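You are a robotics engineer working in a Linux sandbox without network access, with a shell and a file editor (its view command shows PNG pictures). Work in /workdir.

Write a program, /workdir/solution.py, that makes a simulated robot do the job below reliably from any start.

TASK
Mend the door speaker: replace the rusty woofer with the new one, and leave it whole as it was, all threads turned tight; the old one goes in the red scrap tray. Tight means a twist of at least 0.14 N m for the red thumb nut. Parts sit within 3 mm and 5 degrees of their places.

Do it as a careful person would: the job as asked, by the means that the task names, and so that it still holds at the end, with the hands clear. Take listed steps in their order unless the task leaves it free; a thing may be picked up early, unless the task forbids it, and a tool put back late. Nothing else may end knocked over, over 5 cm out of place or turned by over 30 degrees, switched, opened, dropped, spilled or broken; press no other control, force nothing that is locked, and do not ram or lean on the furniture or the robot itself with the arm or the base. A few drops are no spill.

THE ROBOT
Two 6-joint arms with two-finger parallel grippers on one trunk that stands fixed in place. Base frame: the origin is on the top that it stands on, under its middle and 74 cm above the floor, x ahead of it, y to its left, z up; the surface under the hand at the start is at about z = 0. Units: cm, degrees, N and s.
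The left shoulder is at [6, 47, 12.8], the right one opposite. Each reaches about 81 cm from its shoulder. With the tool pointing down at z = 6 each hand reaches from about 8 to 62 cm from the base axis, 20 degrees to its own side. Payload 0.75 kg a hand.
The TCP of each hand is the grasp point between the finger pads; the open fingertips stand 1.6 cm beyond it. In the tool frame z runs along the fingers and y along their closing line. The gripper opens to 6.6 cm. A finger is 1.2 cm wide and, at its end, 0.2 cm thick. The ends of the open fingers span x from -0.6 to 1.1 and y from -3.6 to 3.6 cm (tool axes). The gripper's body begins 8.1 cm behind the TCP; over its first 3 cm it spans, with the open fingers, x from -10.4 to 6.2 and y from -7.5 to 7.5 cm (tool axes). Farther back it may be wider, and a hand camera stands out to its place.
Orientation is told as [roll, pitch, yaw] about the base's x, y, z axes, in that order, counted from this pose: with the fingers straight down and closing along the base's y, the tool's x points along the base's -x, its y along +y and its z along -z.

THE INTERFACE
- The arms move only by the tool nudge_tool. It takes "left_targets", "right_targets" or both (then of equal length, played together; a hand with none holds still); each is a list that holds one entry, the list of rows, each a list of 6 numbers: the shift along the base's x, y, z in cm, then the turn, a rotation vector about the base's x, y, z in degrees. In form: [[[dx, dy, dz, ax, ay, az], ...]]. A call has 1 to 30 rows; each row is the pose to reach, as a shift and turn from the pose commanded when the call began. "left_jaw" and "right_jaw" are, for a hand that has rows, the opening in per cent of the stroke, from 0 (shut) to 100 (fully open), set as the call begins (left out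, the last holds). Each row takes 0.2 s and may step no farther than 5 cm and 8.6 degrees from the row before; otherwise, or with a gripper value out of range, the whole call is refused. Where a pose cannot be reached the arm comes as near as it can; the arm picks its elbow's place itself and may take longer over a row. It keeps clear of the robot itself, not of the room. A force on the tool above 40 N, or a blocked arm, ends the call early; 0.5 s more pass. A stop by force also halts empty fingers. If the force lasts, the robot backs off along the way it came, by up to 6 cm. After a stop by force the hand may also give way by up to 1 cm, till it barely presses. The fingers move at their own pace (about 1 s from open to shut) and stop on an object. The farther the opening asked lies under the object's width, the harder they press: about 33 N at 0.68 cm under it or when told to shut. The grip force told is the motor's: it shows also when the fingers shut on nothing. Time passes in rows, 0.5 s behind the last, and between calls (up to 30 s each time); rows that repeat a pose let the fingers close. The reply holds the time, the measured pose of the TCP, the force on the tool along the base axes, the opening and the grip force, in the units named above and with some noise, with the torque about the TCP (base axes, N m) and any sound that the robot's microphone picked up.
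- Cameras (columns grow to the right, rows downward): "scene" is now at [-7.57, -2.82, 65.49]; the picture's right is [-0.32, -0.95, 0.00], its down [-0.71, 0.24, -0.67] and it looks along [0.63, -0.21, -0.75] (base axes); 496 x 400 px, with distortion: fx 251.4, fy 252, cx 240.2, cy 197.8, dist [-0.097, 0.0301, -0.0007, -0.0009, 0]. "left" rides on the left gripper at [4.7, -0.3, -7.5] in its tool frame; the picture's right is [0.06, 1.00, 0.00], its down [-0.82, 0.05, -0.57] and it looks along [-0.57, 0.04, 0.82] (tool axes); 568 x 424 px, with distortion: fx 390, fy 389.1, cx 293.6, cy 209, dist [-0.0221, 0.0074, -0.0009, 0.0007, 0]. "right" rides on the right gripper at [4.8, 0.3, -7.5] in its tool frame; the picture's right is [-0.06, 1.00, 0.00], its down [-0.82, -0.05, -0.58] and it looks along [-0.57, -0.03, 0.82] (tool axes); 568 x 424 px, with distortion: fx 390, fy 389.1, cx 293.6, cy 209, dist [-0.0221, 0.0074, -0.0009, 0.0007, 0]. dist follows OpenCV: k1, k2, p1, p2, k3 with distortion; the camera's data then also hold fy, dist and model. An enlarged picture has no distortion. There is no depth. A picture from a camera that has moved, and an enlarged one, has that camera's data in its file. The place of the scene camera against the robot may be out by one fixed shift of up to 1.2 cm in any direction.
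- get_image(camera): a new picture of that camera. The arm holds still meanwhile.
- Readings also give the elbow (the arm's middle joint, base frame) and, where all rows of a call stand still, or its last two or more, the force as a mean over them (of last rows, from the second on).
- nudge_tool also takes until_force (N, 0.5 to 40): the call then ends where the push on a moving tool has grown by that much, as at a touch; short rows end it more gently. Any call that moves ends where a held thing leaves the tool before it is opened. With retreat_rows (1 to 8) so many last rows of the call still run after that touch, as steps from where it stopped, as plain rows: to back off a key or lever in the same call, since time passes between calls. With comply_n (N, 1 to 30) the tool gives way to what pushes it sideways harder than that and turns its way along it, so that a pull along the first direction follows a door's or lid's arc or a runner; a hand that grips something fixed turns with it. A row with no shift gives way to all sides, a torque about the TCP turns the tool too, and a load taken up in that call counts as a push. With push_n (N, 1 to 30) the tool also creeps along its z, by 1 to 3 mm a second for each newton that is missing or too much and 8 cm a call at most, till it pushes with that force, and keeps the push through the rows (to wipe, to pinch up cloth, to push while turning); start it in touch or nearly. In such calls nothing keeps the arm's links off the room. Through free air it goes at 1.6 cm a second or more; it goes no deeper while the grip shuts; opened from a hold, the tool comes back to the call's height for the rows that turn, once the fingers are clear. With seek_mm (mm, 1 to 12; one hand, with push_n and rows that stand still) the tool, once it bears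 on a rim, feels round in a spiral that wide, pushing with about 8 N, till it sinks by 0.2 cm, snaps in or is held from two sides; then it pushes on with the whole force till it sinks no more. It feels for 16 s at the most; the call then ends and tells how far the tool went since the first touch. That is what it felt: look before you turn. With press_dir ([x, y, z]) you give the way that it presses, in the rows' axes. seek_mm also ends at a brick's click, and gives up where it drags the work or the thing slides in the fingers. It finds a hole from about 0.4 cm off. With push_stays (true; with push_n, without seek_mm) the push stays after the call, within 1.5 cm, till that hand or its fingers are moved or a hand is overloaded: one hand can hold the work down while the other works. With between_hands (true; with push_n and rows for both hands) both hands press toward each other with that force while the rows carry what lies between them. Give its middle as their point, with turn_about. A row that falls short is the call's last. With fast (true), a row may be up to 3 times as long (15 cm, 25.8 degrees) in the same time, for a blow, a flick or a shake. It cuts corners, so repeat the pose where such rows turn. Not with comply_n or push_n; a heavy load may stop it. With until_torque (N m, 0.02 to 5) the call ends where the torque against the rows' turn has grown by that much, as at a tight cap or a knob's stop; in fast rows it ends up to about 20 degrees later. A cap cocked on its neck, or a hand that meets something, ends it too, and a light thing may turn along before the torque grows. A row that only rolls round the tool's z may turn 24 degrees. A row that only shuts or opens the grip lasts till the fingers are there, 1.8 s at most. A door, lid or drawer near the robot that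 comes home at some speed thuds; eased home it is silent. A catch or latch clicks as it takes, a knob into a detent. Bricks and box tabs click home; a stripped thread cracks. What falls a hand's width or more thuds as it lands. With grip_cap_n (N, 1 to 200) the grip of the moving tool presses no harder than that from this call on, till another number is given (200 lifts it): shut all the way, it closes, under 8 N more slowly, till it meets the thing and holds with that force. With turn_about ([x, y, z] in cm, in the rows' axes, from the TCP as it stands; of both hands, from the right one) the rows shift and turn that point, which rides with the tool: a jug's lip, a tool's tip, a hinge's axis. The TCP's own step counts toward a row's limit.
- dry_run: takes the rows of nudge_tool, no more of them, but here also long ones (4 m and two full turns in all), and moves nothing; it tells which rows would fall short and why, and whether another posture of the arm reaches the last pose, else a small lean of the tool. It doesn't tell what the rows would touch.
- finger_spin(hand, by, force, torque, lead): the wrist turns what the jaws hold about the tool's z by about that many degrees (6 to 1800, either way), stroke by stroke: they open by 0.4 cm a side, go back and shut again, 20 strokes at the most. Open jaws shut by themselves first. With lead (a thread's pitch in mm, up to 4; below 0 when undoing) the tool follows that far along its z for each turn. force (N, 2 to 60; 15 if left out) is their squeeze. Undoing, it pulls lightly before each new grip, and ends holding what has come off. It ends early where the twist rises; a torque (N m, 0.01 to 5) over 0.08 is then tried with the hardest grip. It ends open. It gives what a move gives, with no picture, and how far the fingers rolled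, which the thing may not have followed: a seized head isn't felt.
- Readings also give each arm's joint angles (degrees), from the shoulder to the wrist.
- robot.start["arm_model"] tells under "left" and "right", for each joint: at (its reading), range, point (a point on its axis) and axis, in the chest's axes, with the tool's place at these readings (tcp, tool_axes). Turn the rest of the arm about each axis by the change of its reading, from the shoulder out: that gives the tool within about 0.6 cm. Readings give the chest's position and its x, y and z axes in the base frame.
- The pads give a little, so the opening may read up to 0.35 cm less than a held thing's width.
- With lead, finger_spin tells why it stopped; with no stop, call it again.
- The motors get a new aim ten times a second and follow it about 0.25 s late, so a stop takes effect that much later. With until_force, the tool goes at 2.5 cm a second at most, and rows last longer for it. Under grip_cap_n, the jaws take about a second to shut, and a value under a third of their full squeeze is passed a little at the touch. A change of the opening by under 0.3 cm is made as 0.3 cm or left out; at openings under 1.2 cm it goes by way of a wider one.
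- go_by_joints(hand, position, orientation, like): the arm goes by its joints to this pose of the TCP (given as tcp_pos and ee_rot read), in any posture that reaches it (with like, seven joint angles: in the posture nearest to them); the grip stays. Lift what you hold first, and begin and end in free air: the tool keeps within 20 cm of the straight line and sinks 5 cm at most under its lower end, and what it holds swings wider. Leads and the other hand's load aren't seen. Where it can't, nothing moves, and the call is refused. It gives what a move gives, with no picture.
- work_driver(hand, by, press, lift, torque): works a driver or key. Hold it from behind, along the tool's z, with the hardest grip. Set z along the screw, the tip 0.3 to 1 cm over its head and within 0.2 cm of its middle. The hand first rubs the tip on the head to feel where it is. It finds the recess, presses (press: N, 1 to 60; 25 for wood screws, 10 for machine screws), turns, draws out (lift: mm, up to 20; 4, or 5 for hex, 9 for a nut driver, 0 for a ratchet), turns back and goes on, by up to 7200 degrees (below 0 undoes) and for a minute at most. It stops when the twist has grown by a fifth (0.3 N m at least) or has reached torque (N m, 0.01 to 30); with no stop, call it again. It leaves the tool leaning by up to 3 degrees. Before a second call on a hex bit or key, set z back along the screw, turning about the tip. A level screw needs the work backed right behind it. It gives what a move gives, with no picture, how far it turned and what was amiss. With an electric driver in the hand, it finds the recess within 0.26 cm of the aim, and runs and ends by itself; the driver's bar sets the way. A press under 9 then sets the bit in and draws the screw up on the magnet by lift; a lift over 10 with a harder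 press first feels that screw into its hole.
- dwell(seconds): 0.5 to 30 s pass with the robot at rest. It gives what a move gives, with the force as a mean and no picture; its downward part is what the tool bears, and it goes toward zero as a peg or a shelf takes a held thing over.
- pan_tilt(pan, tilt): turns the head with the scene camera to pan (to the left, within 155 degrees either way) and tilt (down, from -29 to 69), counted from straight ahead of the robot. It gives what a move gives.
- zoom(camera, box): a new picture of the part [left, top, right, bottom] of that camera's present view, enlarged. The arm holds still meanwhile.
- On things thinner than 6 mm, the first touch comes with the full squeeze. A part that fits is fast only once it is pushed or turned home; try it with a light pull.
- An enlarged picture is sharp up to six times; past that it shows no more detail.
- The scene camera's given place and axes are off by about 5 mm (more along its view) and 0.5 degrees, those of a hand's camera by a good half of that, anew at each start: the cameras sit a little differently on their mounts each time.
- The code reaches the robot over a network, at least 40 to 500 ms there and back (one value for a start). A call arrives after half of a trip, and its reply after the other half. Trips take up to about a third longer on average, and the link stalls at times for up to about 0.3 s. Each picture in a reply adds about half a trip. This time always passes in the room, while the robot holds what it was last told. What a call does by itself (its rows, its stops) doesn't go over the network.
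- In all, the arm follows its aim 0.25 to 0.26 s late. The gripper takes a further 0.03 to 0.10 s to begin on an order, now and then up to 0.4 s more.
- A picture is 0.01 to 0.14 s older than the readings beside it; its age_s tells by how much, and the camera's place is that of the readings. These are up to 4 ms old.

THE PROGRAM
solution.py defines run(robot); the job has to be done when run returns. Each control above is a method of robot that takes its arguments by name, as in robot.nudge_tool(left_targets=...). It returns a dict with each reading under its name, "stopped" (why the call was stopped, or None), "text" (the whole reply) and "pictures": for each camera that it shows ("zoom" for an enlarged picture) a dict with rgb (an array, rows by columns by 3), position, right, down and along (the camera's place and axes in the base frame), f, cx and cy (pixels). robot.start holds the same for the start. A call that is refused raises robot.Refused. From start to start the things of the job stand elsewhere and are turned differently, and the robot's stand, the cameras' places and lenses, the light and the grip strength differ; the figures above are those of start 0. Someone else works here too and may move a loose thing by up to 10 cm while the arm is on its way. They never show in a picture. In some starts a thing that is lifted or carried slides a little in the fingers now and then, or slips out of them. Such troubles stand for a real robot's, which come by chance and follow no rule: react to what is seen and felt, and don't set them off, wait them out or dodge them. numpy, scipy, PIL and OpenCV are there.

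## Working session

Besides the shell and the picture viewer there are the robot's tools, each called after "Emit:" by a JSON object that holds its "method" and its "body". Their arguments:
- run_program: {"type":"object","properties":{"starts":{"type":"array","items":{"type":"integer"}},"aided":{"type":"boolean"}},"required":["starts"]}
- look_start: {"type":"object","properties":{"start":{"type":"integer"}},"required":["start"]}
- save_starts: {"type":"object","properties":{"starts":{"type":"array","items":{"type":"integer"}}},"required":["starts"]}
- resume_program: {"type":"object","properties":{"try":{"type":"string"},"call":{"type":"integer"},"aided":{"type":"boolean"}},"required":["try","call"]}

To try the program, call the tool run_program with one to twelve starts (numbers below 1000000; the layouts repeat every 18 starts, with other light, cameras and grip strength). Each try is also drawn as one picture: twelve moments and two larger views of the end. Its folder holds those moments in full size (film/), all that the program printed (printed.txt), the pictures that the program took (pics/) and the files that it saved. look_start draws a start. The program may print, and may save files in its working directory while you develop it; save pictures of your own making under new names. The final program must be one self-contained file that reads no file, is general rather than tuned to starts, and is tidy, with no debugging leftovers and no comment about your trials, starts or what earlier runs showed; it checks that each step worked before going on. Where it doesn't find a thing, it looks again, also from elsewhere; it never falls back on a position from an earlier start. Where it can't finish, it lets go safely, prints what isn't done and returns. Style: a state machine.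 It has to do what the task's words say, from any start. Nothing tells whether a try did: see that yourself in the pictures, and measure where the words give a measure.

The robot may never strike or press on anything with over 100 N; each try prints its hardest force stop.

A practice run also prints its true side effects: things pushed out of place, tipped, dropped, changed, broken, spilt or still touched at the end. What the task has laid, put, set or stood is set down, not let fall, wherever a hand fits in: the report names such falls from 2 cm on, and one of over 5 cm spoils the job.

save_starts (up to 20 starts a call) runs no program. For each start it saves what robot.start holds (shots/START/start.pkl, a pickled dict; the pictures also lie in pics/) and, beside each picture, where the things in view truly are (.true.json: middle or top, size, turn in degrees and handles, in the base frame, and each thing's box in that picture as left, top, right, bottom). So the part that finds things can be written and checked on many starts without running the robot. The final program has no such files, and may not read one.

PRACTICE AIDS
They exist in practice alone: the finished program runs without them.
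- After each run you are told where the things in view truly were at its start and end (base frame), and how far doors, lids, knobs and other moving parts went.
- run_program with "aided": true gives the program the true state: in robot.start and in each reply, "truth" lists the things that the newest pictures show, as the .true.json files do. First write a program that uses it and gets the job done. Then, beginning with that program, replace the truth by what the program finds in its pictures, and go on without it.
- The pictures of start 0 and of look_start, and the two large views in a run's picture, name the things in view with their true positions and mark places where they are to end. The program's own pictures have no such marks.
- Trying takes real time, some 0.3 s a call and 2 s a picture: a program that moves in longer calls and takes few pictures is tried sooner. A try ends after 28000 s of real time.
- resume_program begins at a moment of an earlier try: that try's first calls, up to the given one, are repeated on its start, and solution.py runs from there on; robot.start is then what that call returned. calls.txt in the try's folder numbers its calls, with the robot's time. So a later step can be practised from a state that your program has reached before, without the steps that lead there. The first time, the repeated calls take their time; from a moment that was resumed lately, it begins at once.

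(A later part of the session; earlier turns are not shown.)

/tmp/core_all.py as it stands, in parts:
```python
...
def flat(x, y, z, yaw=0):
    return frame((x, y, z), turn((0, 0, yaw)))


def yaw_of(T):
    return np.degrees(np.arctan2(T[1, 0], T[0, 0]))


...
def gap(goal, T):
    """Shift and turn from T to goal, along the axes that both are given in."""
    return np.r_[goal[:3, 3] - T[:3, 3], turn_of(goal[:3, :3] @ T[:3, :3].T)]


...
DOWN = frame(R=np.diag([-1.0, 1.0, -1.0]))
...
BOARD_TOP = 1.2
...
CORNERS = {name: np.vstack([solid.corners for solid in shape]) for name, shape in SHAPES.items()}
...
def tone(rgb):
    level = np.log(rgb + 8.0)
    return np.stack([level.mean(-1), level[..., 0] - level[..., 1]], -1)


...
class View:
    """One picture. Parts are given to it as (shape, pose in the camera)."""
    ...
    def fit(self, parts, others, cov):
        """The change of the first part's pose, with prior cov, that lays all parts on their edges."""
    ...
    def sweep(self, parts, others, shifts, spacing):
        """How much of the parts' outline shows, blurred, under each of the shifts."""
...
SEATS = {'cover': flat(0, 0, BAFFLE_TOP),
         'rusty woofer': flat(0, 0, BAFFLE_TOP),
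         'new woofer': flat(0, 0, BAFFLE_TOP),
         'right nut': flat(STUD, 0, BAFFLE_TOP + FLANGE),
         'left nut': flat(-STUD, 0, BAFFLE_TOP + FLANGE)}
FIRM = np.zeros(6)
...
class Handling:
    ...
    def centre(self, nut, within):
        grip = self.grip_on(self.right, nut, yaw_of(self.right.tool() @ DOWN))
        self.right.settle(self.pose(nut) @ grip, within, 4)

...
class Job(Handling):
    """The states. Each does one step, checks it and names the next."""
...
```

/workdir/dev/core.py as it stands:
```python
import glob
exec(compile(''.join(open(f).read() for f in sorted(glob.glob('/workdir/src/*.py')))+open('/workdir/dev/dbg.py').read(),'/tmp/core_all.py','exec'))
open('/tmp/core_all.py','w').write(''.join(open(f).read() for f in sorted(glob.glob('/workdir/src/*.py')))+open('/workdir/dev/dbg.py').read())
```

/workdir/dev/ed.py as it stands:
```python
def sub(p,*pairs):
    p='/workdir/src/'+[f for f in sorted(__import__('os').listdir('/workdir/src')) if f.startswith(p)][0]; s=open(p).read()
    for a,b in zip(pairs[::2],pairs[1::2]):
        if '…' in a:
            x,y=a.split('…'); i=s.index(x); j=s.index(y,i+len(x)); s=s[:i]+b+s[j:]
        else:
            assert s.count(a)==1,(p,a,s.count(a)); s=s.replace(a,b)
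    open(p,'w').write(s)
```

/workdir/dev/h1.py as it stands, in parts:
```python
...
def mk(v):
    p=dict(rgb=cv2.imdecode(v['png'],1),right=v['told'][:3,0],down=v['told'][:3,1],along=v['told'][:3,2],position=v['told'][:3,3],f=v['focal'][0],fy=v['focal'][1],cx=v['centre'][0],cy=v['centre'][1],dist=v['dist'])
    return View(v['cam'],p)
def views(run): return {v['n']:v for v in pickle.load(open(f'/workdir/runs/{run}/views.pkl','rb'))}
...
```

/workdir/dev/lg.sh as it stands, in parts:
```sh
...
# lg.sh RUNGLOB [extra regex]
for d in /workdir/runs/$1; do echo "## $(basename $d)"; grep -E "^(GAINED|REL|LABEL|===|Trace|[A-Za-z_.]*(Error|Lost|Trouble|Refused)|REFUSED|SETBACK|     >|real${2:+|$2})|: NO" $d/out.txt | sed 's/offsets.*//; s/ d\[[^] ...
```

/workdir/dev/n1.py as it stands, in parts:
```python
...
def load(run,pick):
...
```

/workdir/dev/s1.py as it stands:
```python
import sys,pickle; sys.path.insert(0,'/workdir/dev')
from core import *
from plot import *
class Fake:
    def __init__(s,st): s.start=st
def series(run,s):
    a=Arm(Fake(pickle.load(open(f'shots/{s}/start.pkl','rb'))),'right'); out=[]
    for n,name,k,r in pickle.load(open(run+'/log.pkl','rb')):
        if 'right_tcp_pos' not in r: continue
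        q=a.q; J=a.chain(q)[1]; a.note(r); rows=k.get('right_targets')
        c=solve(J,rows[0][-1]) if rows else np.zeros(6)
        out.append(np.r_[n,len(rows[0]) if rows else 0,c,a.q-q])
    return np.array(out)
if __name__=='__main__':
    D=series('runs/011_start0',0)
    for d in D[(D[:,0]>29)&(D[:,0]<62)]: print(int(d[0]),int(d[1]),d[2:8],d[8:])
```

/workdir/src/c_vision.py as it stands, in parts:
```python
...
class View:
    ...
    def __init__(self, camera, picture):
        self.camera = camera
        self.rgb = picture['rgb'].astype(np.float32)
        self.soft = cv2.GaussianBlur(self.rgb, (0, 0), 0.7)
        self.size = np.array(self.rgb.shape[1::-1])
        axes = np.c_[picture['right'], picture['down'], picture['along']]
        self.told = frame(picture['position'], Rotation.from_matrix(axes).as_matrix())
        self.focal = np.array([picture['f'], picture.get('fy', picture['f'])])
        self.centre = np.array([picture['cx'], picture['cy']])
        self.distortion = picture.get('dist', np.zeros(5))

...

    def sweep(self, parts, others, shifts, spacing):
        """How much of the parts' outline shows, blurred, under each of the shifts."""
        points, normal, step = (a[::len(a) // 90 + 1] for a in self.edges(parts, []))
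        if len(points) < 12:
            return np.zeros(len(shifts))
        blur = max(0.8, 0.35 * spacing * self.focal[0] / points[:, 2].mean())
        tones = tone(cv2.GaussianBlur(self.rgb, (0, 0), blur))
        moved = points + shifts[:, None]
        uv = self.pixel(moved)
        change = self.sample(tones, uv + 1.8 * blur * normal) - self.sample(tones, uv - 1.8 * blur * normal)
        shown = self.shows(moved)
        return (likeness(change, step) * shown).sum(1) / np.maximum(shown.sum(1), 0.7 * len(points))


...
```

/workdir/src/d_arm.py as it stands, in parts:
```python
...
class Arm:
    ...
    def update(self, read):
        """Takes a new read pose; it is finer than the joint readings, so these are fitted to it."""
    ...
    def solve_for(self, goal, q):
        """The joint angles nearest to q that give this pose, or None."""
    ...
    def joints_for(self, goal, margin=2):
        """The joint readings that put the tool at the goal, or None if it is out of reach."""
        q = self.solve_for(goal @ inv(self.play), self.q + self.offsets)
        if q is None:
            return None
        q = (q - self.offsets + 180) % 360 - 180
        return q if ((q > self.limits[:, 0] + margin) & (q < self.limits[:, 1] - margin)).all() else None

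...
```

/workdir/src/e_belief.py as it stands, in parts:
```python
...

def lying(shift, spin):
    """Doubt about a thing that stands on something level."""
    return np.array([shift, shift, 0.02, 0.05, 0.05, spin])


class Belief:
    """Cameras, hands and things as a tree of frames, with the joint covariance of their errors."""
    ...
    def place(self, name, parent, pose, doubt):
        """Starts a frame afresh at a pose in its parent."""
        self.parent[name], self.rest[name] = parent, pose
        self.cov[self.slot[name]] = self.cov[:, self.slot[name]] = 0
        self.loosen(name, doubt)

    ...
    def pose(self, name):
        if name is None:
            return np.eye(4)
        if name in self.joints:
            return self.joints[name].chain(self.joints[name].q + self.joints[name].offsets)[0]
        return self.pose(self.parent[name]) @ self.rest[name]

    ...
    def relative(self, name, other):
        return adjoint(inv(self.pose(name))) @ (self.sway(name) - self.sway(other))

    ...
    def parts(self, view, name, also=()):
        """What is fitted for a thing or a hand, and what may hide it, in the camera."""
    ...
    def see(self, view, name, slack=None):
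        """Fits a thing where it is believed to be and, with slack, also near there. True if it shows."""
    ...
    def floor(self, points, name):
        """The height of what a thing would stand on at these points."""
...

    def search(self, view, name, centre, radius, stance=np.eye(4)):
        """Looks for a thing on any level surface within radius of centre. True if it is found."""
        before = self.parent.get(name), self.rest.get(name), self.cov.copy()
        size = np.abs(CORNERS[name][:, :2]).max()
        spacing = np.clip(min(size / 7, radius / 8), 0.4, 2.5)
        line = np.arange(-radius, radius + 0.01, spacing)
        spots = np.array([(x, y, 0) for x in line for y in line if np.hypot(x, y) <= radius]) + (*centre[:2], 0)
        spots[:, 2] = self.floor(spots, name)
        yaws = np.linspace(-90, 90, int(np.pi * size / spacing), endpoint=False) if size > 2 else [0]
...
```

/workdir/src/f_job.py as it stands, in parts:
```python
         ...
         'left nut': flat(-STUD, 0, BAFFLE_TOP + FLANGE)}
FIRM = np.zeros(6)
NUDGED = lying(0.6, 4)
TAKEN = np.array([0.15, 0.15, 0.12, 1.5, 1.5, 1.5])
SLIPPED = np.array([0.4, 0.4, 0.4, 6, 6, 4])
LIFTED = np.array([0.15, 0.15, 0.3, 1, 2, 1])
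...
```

View /tmp/m.png

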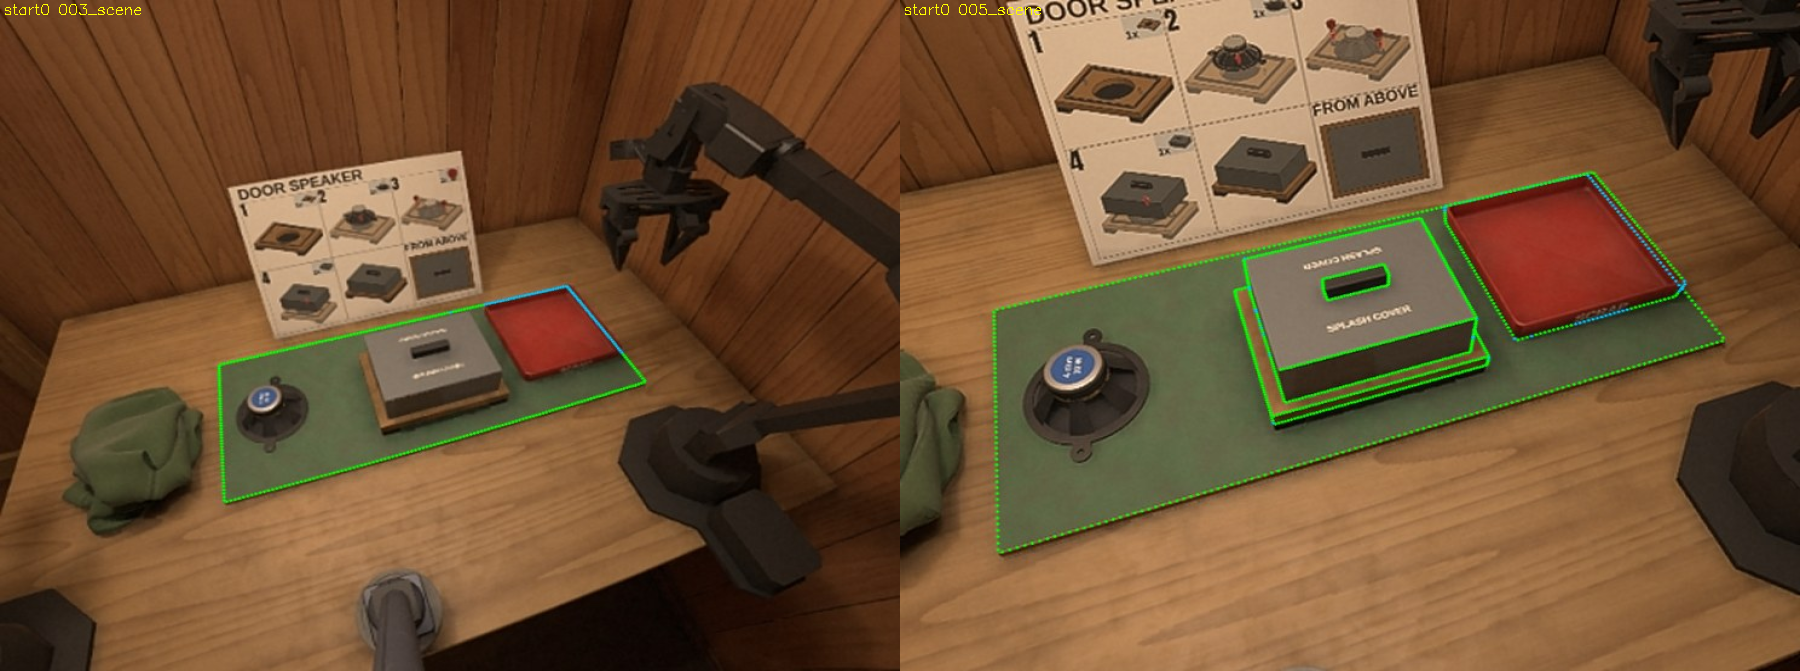

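```bash
cd /workdir; cat dev/s2.py; cat > dev/s3.py <<'EOF'
import sys; sys.path.insert(0,'/workdir/dev')
from h1 import *
class Fake:
    def __init__(s,n): s.start=pickle.load(open(f'/workdir/shots/{n}/start.pkl','rb'))
def job_from(path,n=0):
    _,tag,d=pickle.load(open(path,'rb')); objs=[object.__new__(c) for c in (Job,Arm,Arm,Belief)]
    for o,e in zip(objs,d): o.__dict__.update(e); o.robot=None
    job,job.left,job.right,job.world=objs; w=job.world
    w.arms={'left':job.left,'right':job.right}; w.joints={h+' joints':a for h,a in w.arms.items()}; job.pose=w.pose
    return job
def vw(v):
    view=mk(v); view.aim=v['aim']; return view
if __name__=='__main__':
    job=job_from(glob.glob('/workdir/runs/023_start0/snap/*end*')[0]); w=job.world; view=vw(views('023_start0')[5])
    _f=View.fit
    def f(s,*a):
        r=_f(s,*a); print(gap(w.pose('new woofer'),np.eye(4)),r.change,r.hits,r.seen); return r
    View.fit=f
    _s=View.sweep; S=[]
    def sw(s,*a): r=_s(s,*a); S.append(r); return r
    View.sweep=sw
    print(w.search(view,'new woofer',w.pose('board')[:3,3],40)); print(np.max(S,1))
EOF
python3 dev/s3.py
```

```text
import sys; sys.path.insert(0,'/workdir/dev')
from s1 import *
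from scipy.optimize import least_squares
ps=[]
for run,s in (('runs/011_start0',0),('runs/011_start7',7)):
    D=series(run,s); D=D[D[:,0]>29]
    segs=[];cur=[]
    for d in D:
        if d[1]>3 or abs(d[8:]).max()>2:
            if len(cur)>4: segs.append(np.array(cur))
            cur=[]
        else: cur.append(d)
    for j in range(6):
        def res(p,pts=None):
            r=[]
            for g,l0 in zip(segs,p[3:]):
                lag=l0
                for d in g:
                    u=lag+d[2+j]; r.append(d[8+j]-p[1]*np.sign(u)*max(abs(u)-p[0],0)-p[2]*u); lag=u-d[8+j]
                    if pts is not None: pts.append((u,d[8+j]))
            return np.array(r)
        best=min((least_squares(res,np.r_[b,1,0.05,np.array([np.sign(-g[:,2+j].mean())*k*b for g in segs])]) for b in(0.05,0.2,0.5,1.2) for k in (0,1)),key=lambda o:o.cost)
        pts=[]; r=res(best.x,pts); print(run,j+1,'band,gain,creep',best.x[:3],'rms',r.std().round(3)); pts=np.array(pts); ps.append(panel([pts.T],f'{s} J{j+1} dq vs lag',380,280))
show(ps,4)
[36.31 10.72  1.2   0.    0.   -8.57] [ 0.3   0.09 -0.02 -0.02  0.   -0.75] 295 309
[  65.11  -13.65    0.     -0.     -0.   -171.43] [-0.75 -0.21  0.01 -0.    0.01  0.08] 127 267
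[ 28.55 -26.95   1.2    0.     0.   -77.14] [-0.25 -0.23  0.   -0.    0.   -4.62] 60 181
[ 65.11 -13.65   0.     0.     0.   -77.14] [-0.27  0.44  0.01  0.01 -0.01  4.72] 103 297
[36.31 10.72  1.2   0.    0.   -8.57] [ 0.3   0.09 -0.02 -0.02  0.   -0.75] 295 309
True
[0.54 0.59 0.54 0.51 0.52 0.53 0.55 0.55 0.52 0.5  0.47 0.55 0.57 0.56 0.56 0.55 0.56 0.54 0.49 0.53 0.65]
```

```bash
cd /workdir; cat > /tmp/t.py <<'EOF'
import sys; sys.path.insert(0,'/workdir/dev')
from s3 import *
job=job_from(glob.glob('/workdir/runs/023_start0/snap/*end*')[0]); w=job.world; view=vw(views('023_start0')[5]); name='new woofer'
w.place(name,None,flat(36.31,10.72,1.2,-8.57),lying(1.1,4.3)); H=w.relative(name,'scene')
for i in range(30):
    f=view.fit(*w.parts(view,name),H@w.cov@H.T); print(f.hits,f.seen,f.change if f.share<0.9 else '',end=' | ')
EOF
python3 /tmp/t.py
```

```text
295 309  | 295 309  | 295 309  | 295 309  | 295 309  | 295 309  | 295 309  | 295 309  | 295 309  | 295 309  | 295 309  | 295 309  | 295 309  | 295 309  | 295 309  | 295 309  | 295 309  | 295 309  | 295 309  | 295 309  | 295 309  | 295 309  | 295 309  | 295 309  | 295 309  | 295 309  | 295 309  | 295 309  | 295 309  | 295 309  | 
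```

```bash
cd /workdir; python3 - <<'EOF'
import sys; sys.path.insert(0,'dev')
from ed import sub
s=open('src/e_belief.py').read()
i=s.index("    def search(")
s=s[:i]+'''    def likely(self, view, name, centre, radius, spacing, yaws, stance, count):
        """The likeliest places of a thing on a grid about centre, as (score, spot, yaw)."""
        line = np.arange(-radius, radius + 0.01, spacing)
        spots = np.array([(x, y, 0) for x in line for y in line if np.hypot(x, y) <= radius]) + (*centre[:2], 0)
        spots[:, 2] = self.floor(spots, name)
        shifts = (spots - (*centre[:2], BOARD_TOP)) @ (self.pose(view.camera) @ view.aim)[:3, :3]
        scores, best = np.zeros((len(yaws), len(spots))), []
        for i, yaw in enumerate(yaws):
            self.place(name, None, flat(*centre[:2], BOARD_TOP, yaw) @ stance, FIRM)
            scores[i] = view.sweep(self.parts(view, name)[0], shifts, spacing)
        for _ in range(count):
            i, j = np.unravel_index(scores.argmax(), scores.shape)
            best.append((scores[i, j], spots[j], yaws[i]))
            scores[:, norm(spots - spots[j], axis=1) < 3 * spacing] = 0
        return best

    def search(self, view, name, centre, radius, stance=np.eye(4)):
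        """Looks for a thing on any level surface within radius of centre. True if it is found."""
        before = self.parent.get(name), self.rest.get(name), self.cov.copy()
        size = np.abs(CORNERS[name][:, :2]).max()
        spacing = np.clip(min(size / 7, radius / 8), 0.4, 2.5)
        yaws = np.linspace(-90, 90, int(np.pi * size / spacing), endpoint=False) if size > 2 else np.zeros(1)
        yaws += yaw_of(self.pose(name)) if name in self.rest else -90
        places = [self.likely(view, name, spot, 1.25 * spacing, spacing / 2.5, yaws, stance, 1)[0]
                  for _, spot, _ in self.likely(view, name, centre, radius, spacing, yaws, stance, 12)]
        doubt, found = lying(spacing, 90 / len(yaws) if size > 2 else 0), []
        for _, spot, yaw in sorted(places, key=lambda place: -place[0])[:3]:
            self.place(name, None, flat(*spot, yaw) @ stance, doubt)
            H = self.relative(name, view.camera)
            fit = view.fit(*self.parts(view, name), H @ self.cov @ H.T)
            found.append((fit.hits * fit.share * (fit.share >= self.ENOUGH), self.rest[name]))
        score, pose = max(found, key=lambda pair: pair[0])
        self.place(name, None, pose, doubt)
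        if score and self.see(view, name):
            return True
        self.parent[name], self.rest[name], self.cov = before
        if self.rest[name] is None:
            del self.rest[name]
        return False
'''
s=s.replace('''def lying(shift, spin):''','''FIRM = np.zeros(6)


def lying(shift, spin):''')
open('src/e_belief.py','w').write(s)
sub('f',"FIRM = np.zeros(6)\n","")
sub('c',"    def sweep(self, parts, others, shifts, spacing):","    def sweep(self, parts, shifts, spacing):",
"        blur = max(0.8, 0.35 * spacing * self.focal[0] / points[:, 2].mean())\n        tones = tone(cv2.GaussianBlur(self.rgb, (0, 0), blur))\n",
"        blur = max(0.8, round(0.35 * spacing * self.focal[0] / points[:, 2].mean(), 1))\n        if blur not in self.tones:\n            self.tones[blur] = tone(cv2.GaussianBlur(self.rgb, (0, 0), blur))\n        tones = self.tones[blur]\n",
"        self.size = np.array(self.rgb.shape[1::-1])\n","        self.tones = {}\n        self.size = np.array(self.rgb.shape[1::-1])\n")
EOF
cat > dev/s4.py <<'EOF'
import sys,json,time; sys.path.insert(0,'/workdir/dev')
from s3 import *
_l=Belief.likely; L=[]
def lk(s,*a): r=_l(s,*a); L.append(r); return r
Belief.likely=lk
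for n in map(int,sys.argv[1:]):
    rb=Fake(n); job=Job(rb); w=job.world; view=View('scene',rb.start['pictures']['scene']); view.aim=np.eye(4)
    tr={a['name']:a for a in json.load(open(f'/workdir/shots/{n}/pics/000_scene.true.json'))['things']}
    out=[]; t0=time.time()
    for name,key,c,rad in (('board','green work board',(33,-10),22),('baffle','speaker baffle',None,40),('tray','red scrap tray',None,40),('new woofer','new woofer',None,40)):
        if name=='baffle': w.place('baffle',None,w.pose('board'),FIRM); w.place('cover','baffle',SEATS['cover'],FIRM)
        del L[:]; ok=w.search(view,name,c or w.pose('board')[:3,3],rad)
        if key not in tr: out.append(f'{name} notruth {ok}'); continue
        t=np.array(tr[key]['centre'][:2]); rank=[i for i,p in enumerate(L[0]) if norm(p[1][:2]-t)<3.5]
        fine=[(l[0][0],norm(l[0][1][:2]-t)<3.5) for l in L[1:]]
        e=(w.pose(name)[:2,3]-t).round(1) if ok else None; dy=round((yaw_of(w.pose(name))-tr[key]['yaw']+45)%90-45) if ok else None
        out.append(f"{name[:5]} {e} {dy} r{rank[:1]} {max([s for s,k in fine if k]+[0]):.2f}/{max([s for s,k in fine if not k]+[0]):.2f}")
        if not ok and name=='board': break
    print(n,' | '.join(out),round(time.time()-t0))
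EOF
(python3 dev/s4.py 0 1 2 3 4 5 6 7 8 > /tmp/a.txt 2>&1 &  python3 dev/s4.py 9 10 11 12 13 14 15 16 17 > /tmp/b.txt 2>&1; wait); cat /tmp/a.txt /tmp/b.txt
```

```text
0 board [ 1.2 -1.3] 0 r[1] 0.41/0.43 | baffl [ 1.1 -1. ] 0 r[0] 0.49/0.35 | tray [ 0.6 -1.2] 0 r[0] 0.96/0.44 | new w [ 0.7 -1.1] 0 r[0] 0.62/0.54 8
1 board [ 0.6 -1.1] -1 r[1] 0.38/0.40 | baffl [ 0.4 -1.1] 0 r[0] 0.51/0.37 | tray [ 0.4 -1.3] 0 r[0] 0.97/0.43 | new w [ 0.7 -1.2] 0 r[1] 0.61/0.59 8
2 board [ 0.2 -0.2] 0 r[0] 0.35/0.36 | baffl [ 0.1 -0.6] 0 r[1] 0.50/0.35 | tray [ 0.3 -1.8] 0 r[0] 0.98/0.42 | new w [ 0.4 -1.3] -1 r[5] 0.56/0.54 7
3 board [ 0.5 -0.2] 0 r[0] 0.40/0.38 | baffl [ 0.4 -0.7] 0 r[0] 0.50/0.39 | tray [ 1.6 -0.9] 0 r[0] 0.96/0.40 | new w [ 1.2 -0.4] 0 r[0] 0.60/0.51 7
4 board [1.  1.1] 0 r[1] 0.38/0.41 | baffl [1.  0.6] 1 r[0] 0.50/0.38 | tray [ 1.3 -0.6] 1 r[0] 0.96/0.40 | new w [1. 0.] 0 r[3] 0.50/0.52 7
5 board [0.1 0.7] 0 r[1] 0.40/0.42 | baffl [-0.1  0.7] 0 r[1] 0.51/0.39 | tray [0.1 0.6] 0 r[0] 0.96/0.40 | new w [-0.3  0.7] 1 r[5] 0.55/0.50 8
6 board [ 0.8 -1.5] 0 r[1] 0.40/0.38 | baffl [ 0.7 -1.8] 0 r[1] 0.51/0.38 | tray [ 2.1 -3.3] 0 r[0] 0.99/0.44 | new w [ 0.6 -2.2] 0 r[0] 0.60/0.57 7
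7 board [ 0.9 -0.3] 1 r[1] 0.41/0.40 | baffl [ 0.9 -0.5] 1 r[0] 0.52/0.39 | tray [ 1.3 -0.1] 1 r[0] 0.98/0.44 | new w [0.6 0.3] 0 r[2] 0.65/0.51 8
8 board [-0.5  1. ] 0 r[0] 0.32/0.37 | baffl [-0.5  0.9] 0 r[1] 0.50/0.38 | tray [-0.3  0.7] 0 r[0] 0.95/0.42 | new w None None r[] 0.00/0.54 7
9 board [-0.3  1.1] 0 r[0] 0.42/0.39 | baffl [-0.2  0.7] 0 r[0] 0.48/0.41 | tray [-0.1  0.4] 0 r[0] 0.97/0.40 | new w [-0.3  0.9] -1 r[3] 0.63/0.52 8
10 board [-0.1  1. ] 1 r[0] 0.41/0.41 | baffl [-0.2  1. ] 0 r[0] 0.49/0.34 | tray [-0.1  0.1] 0 r[0] 0.95/0.40 | new w [-0.4  0.3] 1 r[3] 0.59/0.51 8
11 board [-0.4  1.3] 0 r[1] 0.37/0.39 | baffl [-0.4  0.7] 0 r[0] 0.51/0.39 | tray [-1.4  0.6] 0 r[0] 0.98/0.42 | new w [-1.   0.9] -1 r[3] 0.56/0.52 8
12 board [-1.4  0.6] 0 r[1] 0.43/0.39 | baffl [-1.4  0.4] 0 r[1] 0.53/0.40 | tray [-1.4 -0.4] 0 r[0] 0.96/0.42 | new w [-1.2 -0.3] 0 r[0] 0.65/0.48 8
13 board [-0.5  0.6] 1 r[0] 0.39/0.36 | baffl [-0.5  0.4] 1 r[1] 0.56/0.39 | tray [-0.2 -0.5] 1 r[0] 0.98/0.41 | new w [-0.5 -0.2] 1 r[11] 0.57/0.55 7
14 board [-0.3 -0.4] 1 r[0] 0.40/0.42 | baffl [-0.4 -0.6] 0 r[0] 0.52/0.34 | tray [-1.2 -0.8] 0 r[0] 0.98/0.41 | new w [-1.3 -0.4] 0 r[4] 0.62/0.50 8
15 board [ 1.2 -0. ] 0 r[1] 0.40/0.38 | baffl [ 1.2 -0.3] 0 r[1] 0.50/0.40 | tray [ 0.3 -0.5] 0 r[0] 0.97/0.40 | new w [ 0.5 -0.1] -1 r[0] 0.59/0.51 8
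16 board [1.  0.3] -1 r[0] 0.36/0.38 | baffl [0.9 0.3] -1 r[0] 0.53/0.41 | tray [0.1 0.3] -1 r[0] 0.97/0.39 | new w [0.6 0.2] 0 r[10] 0.58/0.53 8
17 board [-0.3  0.6] 0 r[0] 0.42/0.40 | baffl [-0.4  0.5] 0 r[1] 0.53/0.36 | tray [-0.3 -0.5] 0 r[0] 0.95/0.38 | new w [-0.2 -0.4] -1 r[0] 0.57/0.45 8
```

```bash
cd /workdir; python3 - <<'EOF'
import sys; sys.path.insert(0,'dev')
from ed import sub
sub('e',"            scores[i] = view.sweep(self.parts(view, name)[0], shifts, spacing)\n",
"            scores[i] = view.sweep(self.parts(view, name)[0], shifts, spacing) * np.where(spots[:, 2] > 0.5, 1, 0.8)\n")
sub('d',"        q = self.solve_for(goal @ inv(self.play), self.q + self.offsets)\n",
"        q = self.solve_for(goal @ inv(self.play), np.maximum(self.q + self.offsets, self.BENT))\n",
"    DRAG = ","    BENT = np.array([-360, -360, 50, -360, -360, -360])  # keeps the search on the elbow's right side\n    DRAG = ")
EOF
cat > /tmp/t.py <<'EOF'
import sys; sys.path.insert(0,'/workdir/dev')
from s3 import *
for n in range(18):
    job=Job(Fake(n)); a=job.left; out=[]
    for arm in (job.left,job.right):
        x,y,z=arm.shoulder; out.append(arm.joints_for(flat(x + 21, y - 5 * np.sign(y), z + 16) @ DOWN))
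    print(n,*out)
EOF
python3 /tmp/t.py | head -9; (python3 dev/s4.py 0 1 2 3 4 5 6 7 8 > /tmp/a.txt 2>&1 &  python3 dev/s4.py 9 10 11 12 13 14 15 16 17 > /tmp/b.txt 2>&1; wait); cat /tmp/a.txt /tmp/b.txt | sed 's/.*new w//'; grep -v miss runs/023_start7/out.txt | awk '/=== start nut/{p++} p==1' | head -75 | sed 's/offsets.*//; s/ d\[[^]]*\]//g; s/nudge_ //; s/  */ /g' | cut -c1-175
```

```text
0 [ 13.38 -25.84 103.58   0.01 102.3   13.34] [ 13.38 -25.83 103.58   0.01 102.3   13.33]
1 [ 13.39 -25.82 103.55   0.01 102.32  13.34] [ 13.39 -25.83 103.56   0.01 102.32  13.35]
2 [ 13.4  -25.84 103.59   0.01 102.29  13.36] [ 13.4  -25.85 103.56   0.01 102.32  13.35]
3 [ 13.38 -25.84 103.57   0.01 102.31  13.35] [ 13.39 -25.83 103.58   0.02 102.3   13.35]
4 [ 13.39 -25.84 103.56   0.01 102.32  13.34] [ 13.38 -25.86 103.58   0.01 102.32  13.34]
5 [ 13.4  -25.84 103.58   0.01 102.31  13.36] [ 13.38 -25.83 103.57   0.01 102.31  13.34]
6 [ 13.38 -25.85 103.58   0.01 102.32  13.34] [ 13.4  -25.84 103.57   0.01 102.32  13.35]
7 [ 13.41 -25.84 103.57   0.01 102.32  13.34] [ 13.37 -25.84 103.57   0.01 102.32  13.35]
8 [ 13.38 -25.85 103.58   0.01 102.3   13.33] [ 13.37 -25.85 103.58   0.01 102.31  13.34]
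 [ 0.7 -1.1] 0 r[0] 0.62/0.51 8
 [ 0.7 -1.2] 0 r[0] 0.61/0.53 8
 [ 0.4 -1.3] -1 r[5] 0.56/0.54 8
 [ 1.2 -0.4] 0 r[0] 0.60/0.50 8
 [1. 0.] 0 r[3] 0.50/0.52 8
 [-0.2  0.7] 1 r[4] 0.55/0.50 8
 [ 0.6 -2.2] 0 r[0] 0.60/0.56 8
 [0.6 0.3] 0 r[2] 0.65/0.51 8
 [-0.5  0.7] 0 r[10] 0.48/0.51 8
 [-0.3  0.9] -1 r[3] 0.63/0.47 8
 [-0.4  0.3] 1 r[3] 0.59/0.49 8
 [-1.   0.9] -1 r[3] 0.56/0.51 9
 [-1.4  0.1] 0 r[0] 0.65/0.47 9
 [-0.5 -0.3] 1 r[8] 0.57/0.55 8
 [-0.4 -1.3] 0 r[0] 0.60/0.50 8
 [ 0.5 -0.1] -1 r[0] 0.59/0.50 8
 [0.6 0.2] 0 r[6] 0.58/0.52 8
 [-0.2 -0.4] -1 r[0] 0.57/0.45 8
=== start nut call 297 t 552.7 
 298 t555.4 r {'rows': 7, 'to': [4.84, -6.95, -2.77, 0.09, -0.47, 12.03], 'right_jaw': 48.484848484848484} p [38.06, -16.42, 12.67] [-1.9, -0.1, -166.1] F [8.5, 8.7, 0.4] Tz -
 299 t556.5 r {'rows': 2, 'to': [-0.12, 0.08, -2.75, -1.64, 1.37, -0.07], 'right_jaw': 48.484848484848484} p [37.92, -16.46, 11.52] [-1.6, 0.2, -166.1] F [1.2, 0.2, 4.7] Tz 0.
 see 300 right right nut: ok 66/85 67/85 -> [ 38.17 -17.08 4.34 0. -0. -105.95]
 see 300 right baffle: ok 285/321 276/321 -> [ 33.5 -10.32 1.2 0.02 -0.27 -89.98]
 301 t559.1 r {'rows': 5, 'to': [0.13, -0.06, -2.15, 0.13, 0.24, -0.11]} p [37.96, -16.54, 9.36] [-1.7, 0.1, -166.0] F [0.9, 1.0, 4.9] Tz -0.02 w 3.2 0.1 
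 see 302 right right nut: ok 74/86 74/86 -> [ 38.18 -17.09 4.34 0. -0. -105.93]
 see 302 right baffle: ok 272/310 273/310 -> [ 33.5 -10.32 1.2 0.02 -0.27 -89.98]
 303 t561.8 r {'rows': 5, 'to': [0.12, -0.04, -2.38, 0.02, 0.04, -0.71]} p [37.99, -16.48, 6.87] [-1.8, -0.1, -166.7] F [1.3, 0.6, 4.7] Tz 0.02 w 3.2 0.0 
 304 t563.3 r {'rows': 2, 'to': [0.0, 0.0, 0.0, 0.0, 0.0, 0.0], 'right_jaw': 0.0} p [37.99, -16.51, 6.84] [-2.0, -0.2, -166.7] F [1.7, 0.9, 7.4] Tz 0.0 w 2.05 33.4 
 305 t565.1 r {'rows': 5, 'to': [0.18, 0.24, 3.93, 1.76, -1.74, 0.07]} p [38.04, -16.4, 8.78] [-2.2, 0.0, -166.9] F [-0.8, -0.4, -6.3] Tz -0.06 w 2.05 33.4 
 see 306 right right nut: ok 52/64 50/63 -> right hand [ 0.08 0.02 2.64 -0.63 0.09 -61.43]
 see 306 right baffle: ok 236/250 -> [ 33.49 -10.32 1.21 0.03 -0.28 -89.99]
 307 t567.7 r {'rows': 6, 'to': [-5.18, -0.13, -0.51, -0.32, 0.66, 0.29]} p [33.14, -16.56, 8.89] [-1.8, -0.5, -166.5] F [8.0, 8.4, -0.1] Tz 0.04 w 2.05 32.9 
 see 308 right right nut: ok 54/64 49/63 -> right hand [ 0.09 0.02 2.63 -0.75 0.05 -61.43]
 see 308 right baffle: ok 120/139 118/139 -> [ 33.48 -10.32 1.21 0.03 -0.28 -90.02]
 309 t569.6 r {'rows': 2, 'to': [0.1, -0.03, -0.21, 0.32, 0.04, 0.05]} p [33.13, -16.58, 8.79] [-2.2, -0.1, -166.4] F [5.8, 7.5, -1.6] Tz 0.06 w 2.05 33.1 
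 see 310 right right nut: ok 58/64 -> right hand [ 0.09 0.03 2.63 -0.8 -0.01 -61.43]
 see 310 right baffle: ok 120/139 120/140 -> [ 33.48 -10.31 1.21 0.04 -0.28 -90.02]
 311 t571.4 r {'rows': 2, 'to': [0.11, -0.03, -0.23, 0.28, -0.31, -0.03]} p [33.25, -16.51, 8.73] [-2.5, 0.2, -166.5] F [6.5, 6.8, -0.6] Tz -0.01 w 2.05 33.2 
 312 t572.6 r {'rows': 2, 'to': [-0.21, 0.07, -0.21, -0.11, -0.06, 0.02]} p [33.17, -16.52, 8.57] [-2.5, 0.3, -166.5] F [6.4, 6.4, -0.1] Tz 0.01 w 2.05 32.6 
 313 t573.8 r {'rows': 2, 'to': [-0.07, -0.08, 0.11, -0.32, 0.29, 0.34]} p [33.07, -16.6, 8.46] [-2.4, 0.2, -166.5] F [6.2, 5.5, -1.4] Tz 0.02 w 2.05 33.5 
 314 t575.0 r {'rows': 2, 'to': [0.27, 0.15, 0.02, 0.73, -0.44, -0.24]} p [33.09, -16.57, 8.47] [-2.5, 0.3, -166.5] F [3.6, 3.0, -2.9] Tz 0.0 w 2.05 32.5 
 315 t576.1 r {'rows': 2, 'to': [0.06, 0.0, 0.0, 0.08, -0.08, 0.01]} p [33.1, -16.56, 8.5] [-2.5, 0.3, -166.5] F [1.7, 0.9, -3.4] Tz -0.01 w 2.05 32.8 
 see 316 right right nut: ok 49/64 50/64 -> right hand [ 0.09 0.02 2.63 -0.8 -0. -61.44]
 see 316 right baffle: ok 120/133 -> [ 33.48 -10.31 1.21 0.04 -0.29 -90.03]
 317 t577.8 r {'rows': 2, 'to': [0.09, -0.09, -1.0, -1.64, 1.61, 0.02]} p [33.21, -16.63, 8.56] [-2.5, 0.1, -166.4] F [-7.1, -6.4, -1.4] Tz -0.01 w 2.05 32.7 
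 318 t579.0 r {'rows': 2, 'to': [-0.2, 0.16, 0.06, -0.01, -0.34, -0.1]} p [33.23, -16.53, 8.6] [-2.5, 0.1, -166.4] F [-6.6, -7.3, -1.6] Tz 0.0 w 2.05 32.6 
 319 t580.2 r {'rows': 2, 'to': [-0.07, -0.03, -0.01, -0.23, 0.07, -0.06]} p [33.22, -16.5, 8.6] [-2.5, 0.1, -166.4] F [-4.8, -4.9, -1.2] Tz 0.08 w 2.05 33.2 
 320 t581.3 r {'rows': 2, 'to': [-0.07, -0.06, -0.01, -0.26, 0.09, -0.06]} p [33.07, -16.48, 8.59] [-2.1, 0.1, -166.4] F [-3.0, -3.0, -0.4] Tz 0.0 w 2.05 33.2 
 321 t582.5 r {'rows': 2, 'to': [0.1, -0.1, 0.0, 0.25, 0.29, 0.13]} p [33.09, -16.6, 8.6] [-2.1, -0.2, -166.4] F [-4.8, -5.3, -1.0] Tz -0.02 w 2.05 33.6 
 322 t583.7 r {'rows': 2, 'to': [-0.07, -0.11, -0.33, 0.06, 0.01, -0.07]} p [33.22, -16.54, 8.58] [-2.3, 0.0, -166.4] F [-0.1, 1.0, 3.6] Tz 0.0 w 2.05 32.8 
 323 t585.0 r {'rows': 2, 'to': [-0.22, 0.04, 0.12, -0.39, 0.34, -0.03]} p [32.96, -16.69, 8.51] [-2.1, -0.7, -166.5] F [-2.1, -2.2, 1.0] Tz 0.02 w 2.05 32.9 
 324 t586.2 r {'rows': 2, 'to': [0.2, 0.15, 0.01, 0.4, -0.61, 0.02]} p [33.08, -16.54, 8.48] [-2.2, -0.2, -166.5] F [-1.2, -2.0, 2.3] Tz 0.02 w 2.05 32.6 
 325 t588.4 r {'rows': 7, 'to': [0.19, -0.12, -1.04, 0.01, -0.08, 0.05]} p [33.32, -16.35, 8.21] [-2.7, 0.6, -166.6] F [0.2, 1.0, 19.8] Tz 0.0 w 2.05 33.1 
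 see 326 right right nut: ok 41/63 51/61 -> right hand [ 0.07 0.05 2.55 -0.53 -1.59 -61.41]
 see 326 right baffle: ok 117/123 -> [ 33.48 -10.31 1.2 0.04 -0.29 -90.03]
 327 t590.5 r {'rows': 4, 'to': [-0.25, -0.23, 2.29, 1.5, -1.86, -0.37]} p [33.14, -16.74, 8.55] [-2.6, 1.1, -166.9] F [7.6, 7.8, -1.2] Tz -0.01 w 2.05 32.7 
 see 328 right right nut: ok 50/61 52/61 -> right hand [ 0.07 0.04 2.55 -0.5 -1.51 -61.33]
 see 328 right baffle: ok 113/133 113/133 -> [ 33.48 -10.31 1.2 0.04 -0.29 -90.03]
 329 t592.3 r {'rows': 2, 'to': [0.39, 0.44, 0.5, 0.85, -0.8, -0.01]} p [33.21, -16.64, 8.74] [-2.7, 1.3, -166.9] F [0.6, 0.4, -5.2] Tz 0.06 w 2.05 32.8 
 330 t593.5 r {'rows': 2, 'to': [-0.14, 0.1, -0.0, -0.05, 0.03, 0.12]} p [33.21, -16.55, 8.78] [-2.8, 1.4, -166.8] F [2.9, 2.5, -4.0] Tz 0.09 w 2.05 32.9 
 331 t594.6 r {'rows': 2, 'to': [-0.22, -0.18, -0.4, -0.3, 0.23, -0.08]} p [33.11, -16.51, 8.66] [-2.8, 1.6, -166.9] F [7.3, 8.5, -0.6] Tz -0.03 w 2.05 32.9 
 332 t595.8 r {'rows': 2, 'to': [0.05, -0.17, -0.01, -0.07, 0.34, -0.07]} p [33.07, -16.55, 8.66] [-2.8, 1.5, -166.8] F [4.8, 5.1, -2.6] Tz 0.01 w 2.05 33.1 
 333 t597.0 r {'rows': 2, 'to': [0.05, -0.01, 0.0, 0.06, -0.05, -0.08]} p [33.1, -16.59, 8.68] [-2.8, 1.5, -166.9] F [4.5, 5.8, -3.5] Tz -0.03 w 2.05 33.0 
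 see 334 right right nut: ok 49/61 51/62 -> right hand [ 0.07 0.04 2.56 -0.41 -1.51 -61.29]
 see 334 right baffle: ok 121/136 121/136 -> [ 33.48 -10.31 1.2 0.04 -0.3 -90.04]
 335 t598.8 r {'rows': 2, 'to': [0.17, -0.02, -1.52, -1.19, 0.94, 0.02]} p [33.23, -16.7, 8.42] [-2.7, 1.3, -166.9] F [-2.2, -2.4, 1.8] Tz 0.02 w 2.05 33.1 
 336 t600.0 r {'rows': 2, 'to': [-0.21, 0.2, -0.0, -0.09, -0.13, -0.03]} p [33.15, -16.59, 8.31] [-2.7, 1.3, -166.9] F [-2.0, -3.8, 1.7] Tz -0.02 w 2.05 33.3 
 see 337 right right nut: ok 49/61 50/61 -> right hand [ 0.07 0.04 2.56 -0.38 -1.51 -61.2 ]
 see 337 right baffle: ok 114/130 114/130 -> [ 33.48 -10.31 1.2 0.05 -0.3 -90.04]
 338 t601.9 r {'rows': 2, 'to': [0.13, -0.12, -0.0, -0.09, -0.07, -0.12]} p [33.16, -16.58, 8.3] [-2.7, 1.3, -166.9] F [-3.1, -2.6, 1.5] Tz -0.04 w 2.05 33.1 
 339 t603.0 r {'rows': 2, 'to': [-0.19, -0.03, -0.01, -0.41, 0.19, 0.1]} p [33.18, -16.69, 8.3] [-2.3, 1.3, -166.9] F [-3.0, -4.6, -0.6] Tz -0.02 w 2.05 33.0 
 340 t604.2 r {'rows': 2, 'to': [-0.06, 0.21, 0.01, 0.5, 0.06, -0.12]} p [33.08, -16.58, 8.28] [-2.6, 1.1, -167.3] F [-0.4, -1.2, 2.0] Tz 0.07 w 2.05 32.6 
 341 t606.2 r {'rows': 6, 'to': [0.04, 0.0, -0.93, -0.04, -0.24, -0.04]} p [33.28, -16.37, 8.21] [-3.0, 2.0, -167.3] F [1.1, 0.0, 18.1] Tz 0.01 w 2.05 32.5 
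 see 342 right right nut: ok 49/61 50/61 -> right hand [ 0.07 0.04 2.55 -0.4 -1.56 -61.11]
 see 342 right baffle: ok 110/121 -> [ 33.48 -10.31 1.2 0.05 -0.3 -90.04]
 343 t608.3 r {'rows': 4, 'to': [0.4, 0.05, 2.93, 1.58, -1.4, -0.13]} p [33.23, -16.54, 8.75] [-2.9, 1.7, -167.2] F [-0.9, 1.7, -5.8] Tz -0.01 w 2.05 32.7 
 see 344 right right nut: ok 51/61 53/62 -> right hand [ 0.07 0.04 2.55 -0.36 -1.56 -61.05]
 see 344 right baffle: ok 116/134 117/135 -> [ 33.48 -10.31 1.2 0.05 -0.3 -90.04]
 345 t610.2 r {'rows': 2, 'to': [-0.07, -0.15, -0.13, -0.27, 0.19, -0.0]} p [33.12, -16.66, 8.83] [-2.6, 1.3, -167.2] F [-1.0, -1.1, -5.5] Tz -0.04 w 2.05 32.9 
 346 t611.4 r {'rows': 2, 'to': [-0.25, 0.02, -0.43, -0.0, -0.08, -0.11]} p [33.21, -16.49, 8.8] [-2.9, 1.9, -167.2] F [6.1, 6.7, 0.5] Tz 0.03 w 2.05 33.0 
 347 t612.5 r {'rows': 2, 'to': [-0.1, -0.06, -0.13, -0.08, 0.19, -0.11]} p [33.11, -16.59, 8.65] [-2.8, 1.8, -167.7] F [6.7, 7.1, -0.6] Tz 0.01 w 2.05 32.6 
 see 348 right right nut: ok 49/61 48/62 -> right hand [ 0.07 0.04 2.55 -0.34 -1.58 -60.98]
 see 348 right baffle: ok 119/134 120/134 -> [ 33.48 -10.31 1.2 0.05 -0.3 -90.05]
 349 t614.4 r {'rows': 2, 'to': [0.32, 0.14, -1.09, -1.15, 1.06, -0.13]} p [33.2, -16.54, 8.36] [-2.6, 1.6, -167.7] F [-6.0, -6.0, -1.7] Tz 0.01 w 2.05 32.6 
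 350 t615.5 r {'rows': 2, 'to': [-0.21, 0.1, -0.0, -0.05, 0.25, 0.19]} p [33.21, -16.52, 8.36] [-2.6, 1.5, -167.7] F [-3.3, -3.9, 0.0] Tz 0.03 w 2.05 32.7 
 351 t616.7 r {'rows': 2, 'to': [-0.09, -0.04, -0.01, -0.18, 0.19, -0.29]} p [33.12, -16.5, 8.37] [-2.6, 1.3, -167.7] F [-0.6, -1.4, 2.3] Tz 0.06 w 2.05 32.8 
 352 t617.9 r {'rows': 2, 'to': [0.04, -0.1, -0.0, -0.22, -0.05, 0.03]} p [33.12, -16.5, 8.36] [-2.6, 1.3, -167.7] F [-3.4, -3.9, -0.4] Tz 0.04 w 2.05 33.2 
 353 t619.0 r {'rows': 2, 'to': [0.02, -0.03, -0.0, -0.08, -0.06, 0.04]} p [33.11, -16.64, 8.35] [-2.1, 1.2, -167.7] F [-4.1, -4.9, -0.8] Tz 0.01 w 2.05 32.8 
 354 t620.2 r {'rows': 2, 'to': [0.24, 0.12, 0.02, 0.69, -0.31, -0.05]} p [33.22, -16.5, 8.38] [-2.6, 1.5, -167.6] F [-2.6, -1.9, 1.5] Tz 0.04 w 2.05 32.6 
 355 t621.4 r {'rows': 2, 'to': [-0.24, 0.0, -0.01, -0.33, 0.33, -0.06]} p [33.15, -16.55, 8.37] [-2.6, 1.2, -167.7] F [-5.4, -6.4, -1.0] Tz 0.03 w 2.05 33.3 
 see 356 right right nut: ok 52/61 51/62 -> right hand [ 0.07 0.04 2.55 -0.33 -1.59 -60.96]
 see 356 right baffle: ok 116/130 116/130 -> [ 33.47 -10.31 1.2 0.05 -0.3 -90.05]
 357 t623.3 r {'rows': 2, 'to': [0.14, -0.18, -0.0, -0.2, -0.08, 0.13]} p [33.18, -16.55, 8.38] [-2.5, 1.3, -167.7] F [-0.8, -1.3, -0.2] Tz -0.05 w 2.05 32.9 
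```

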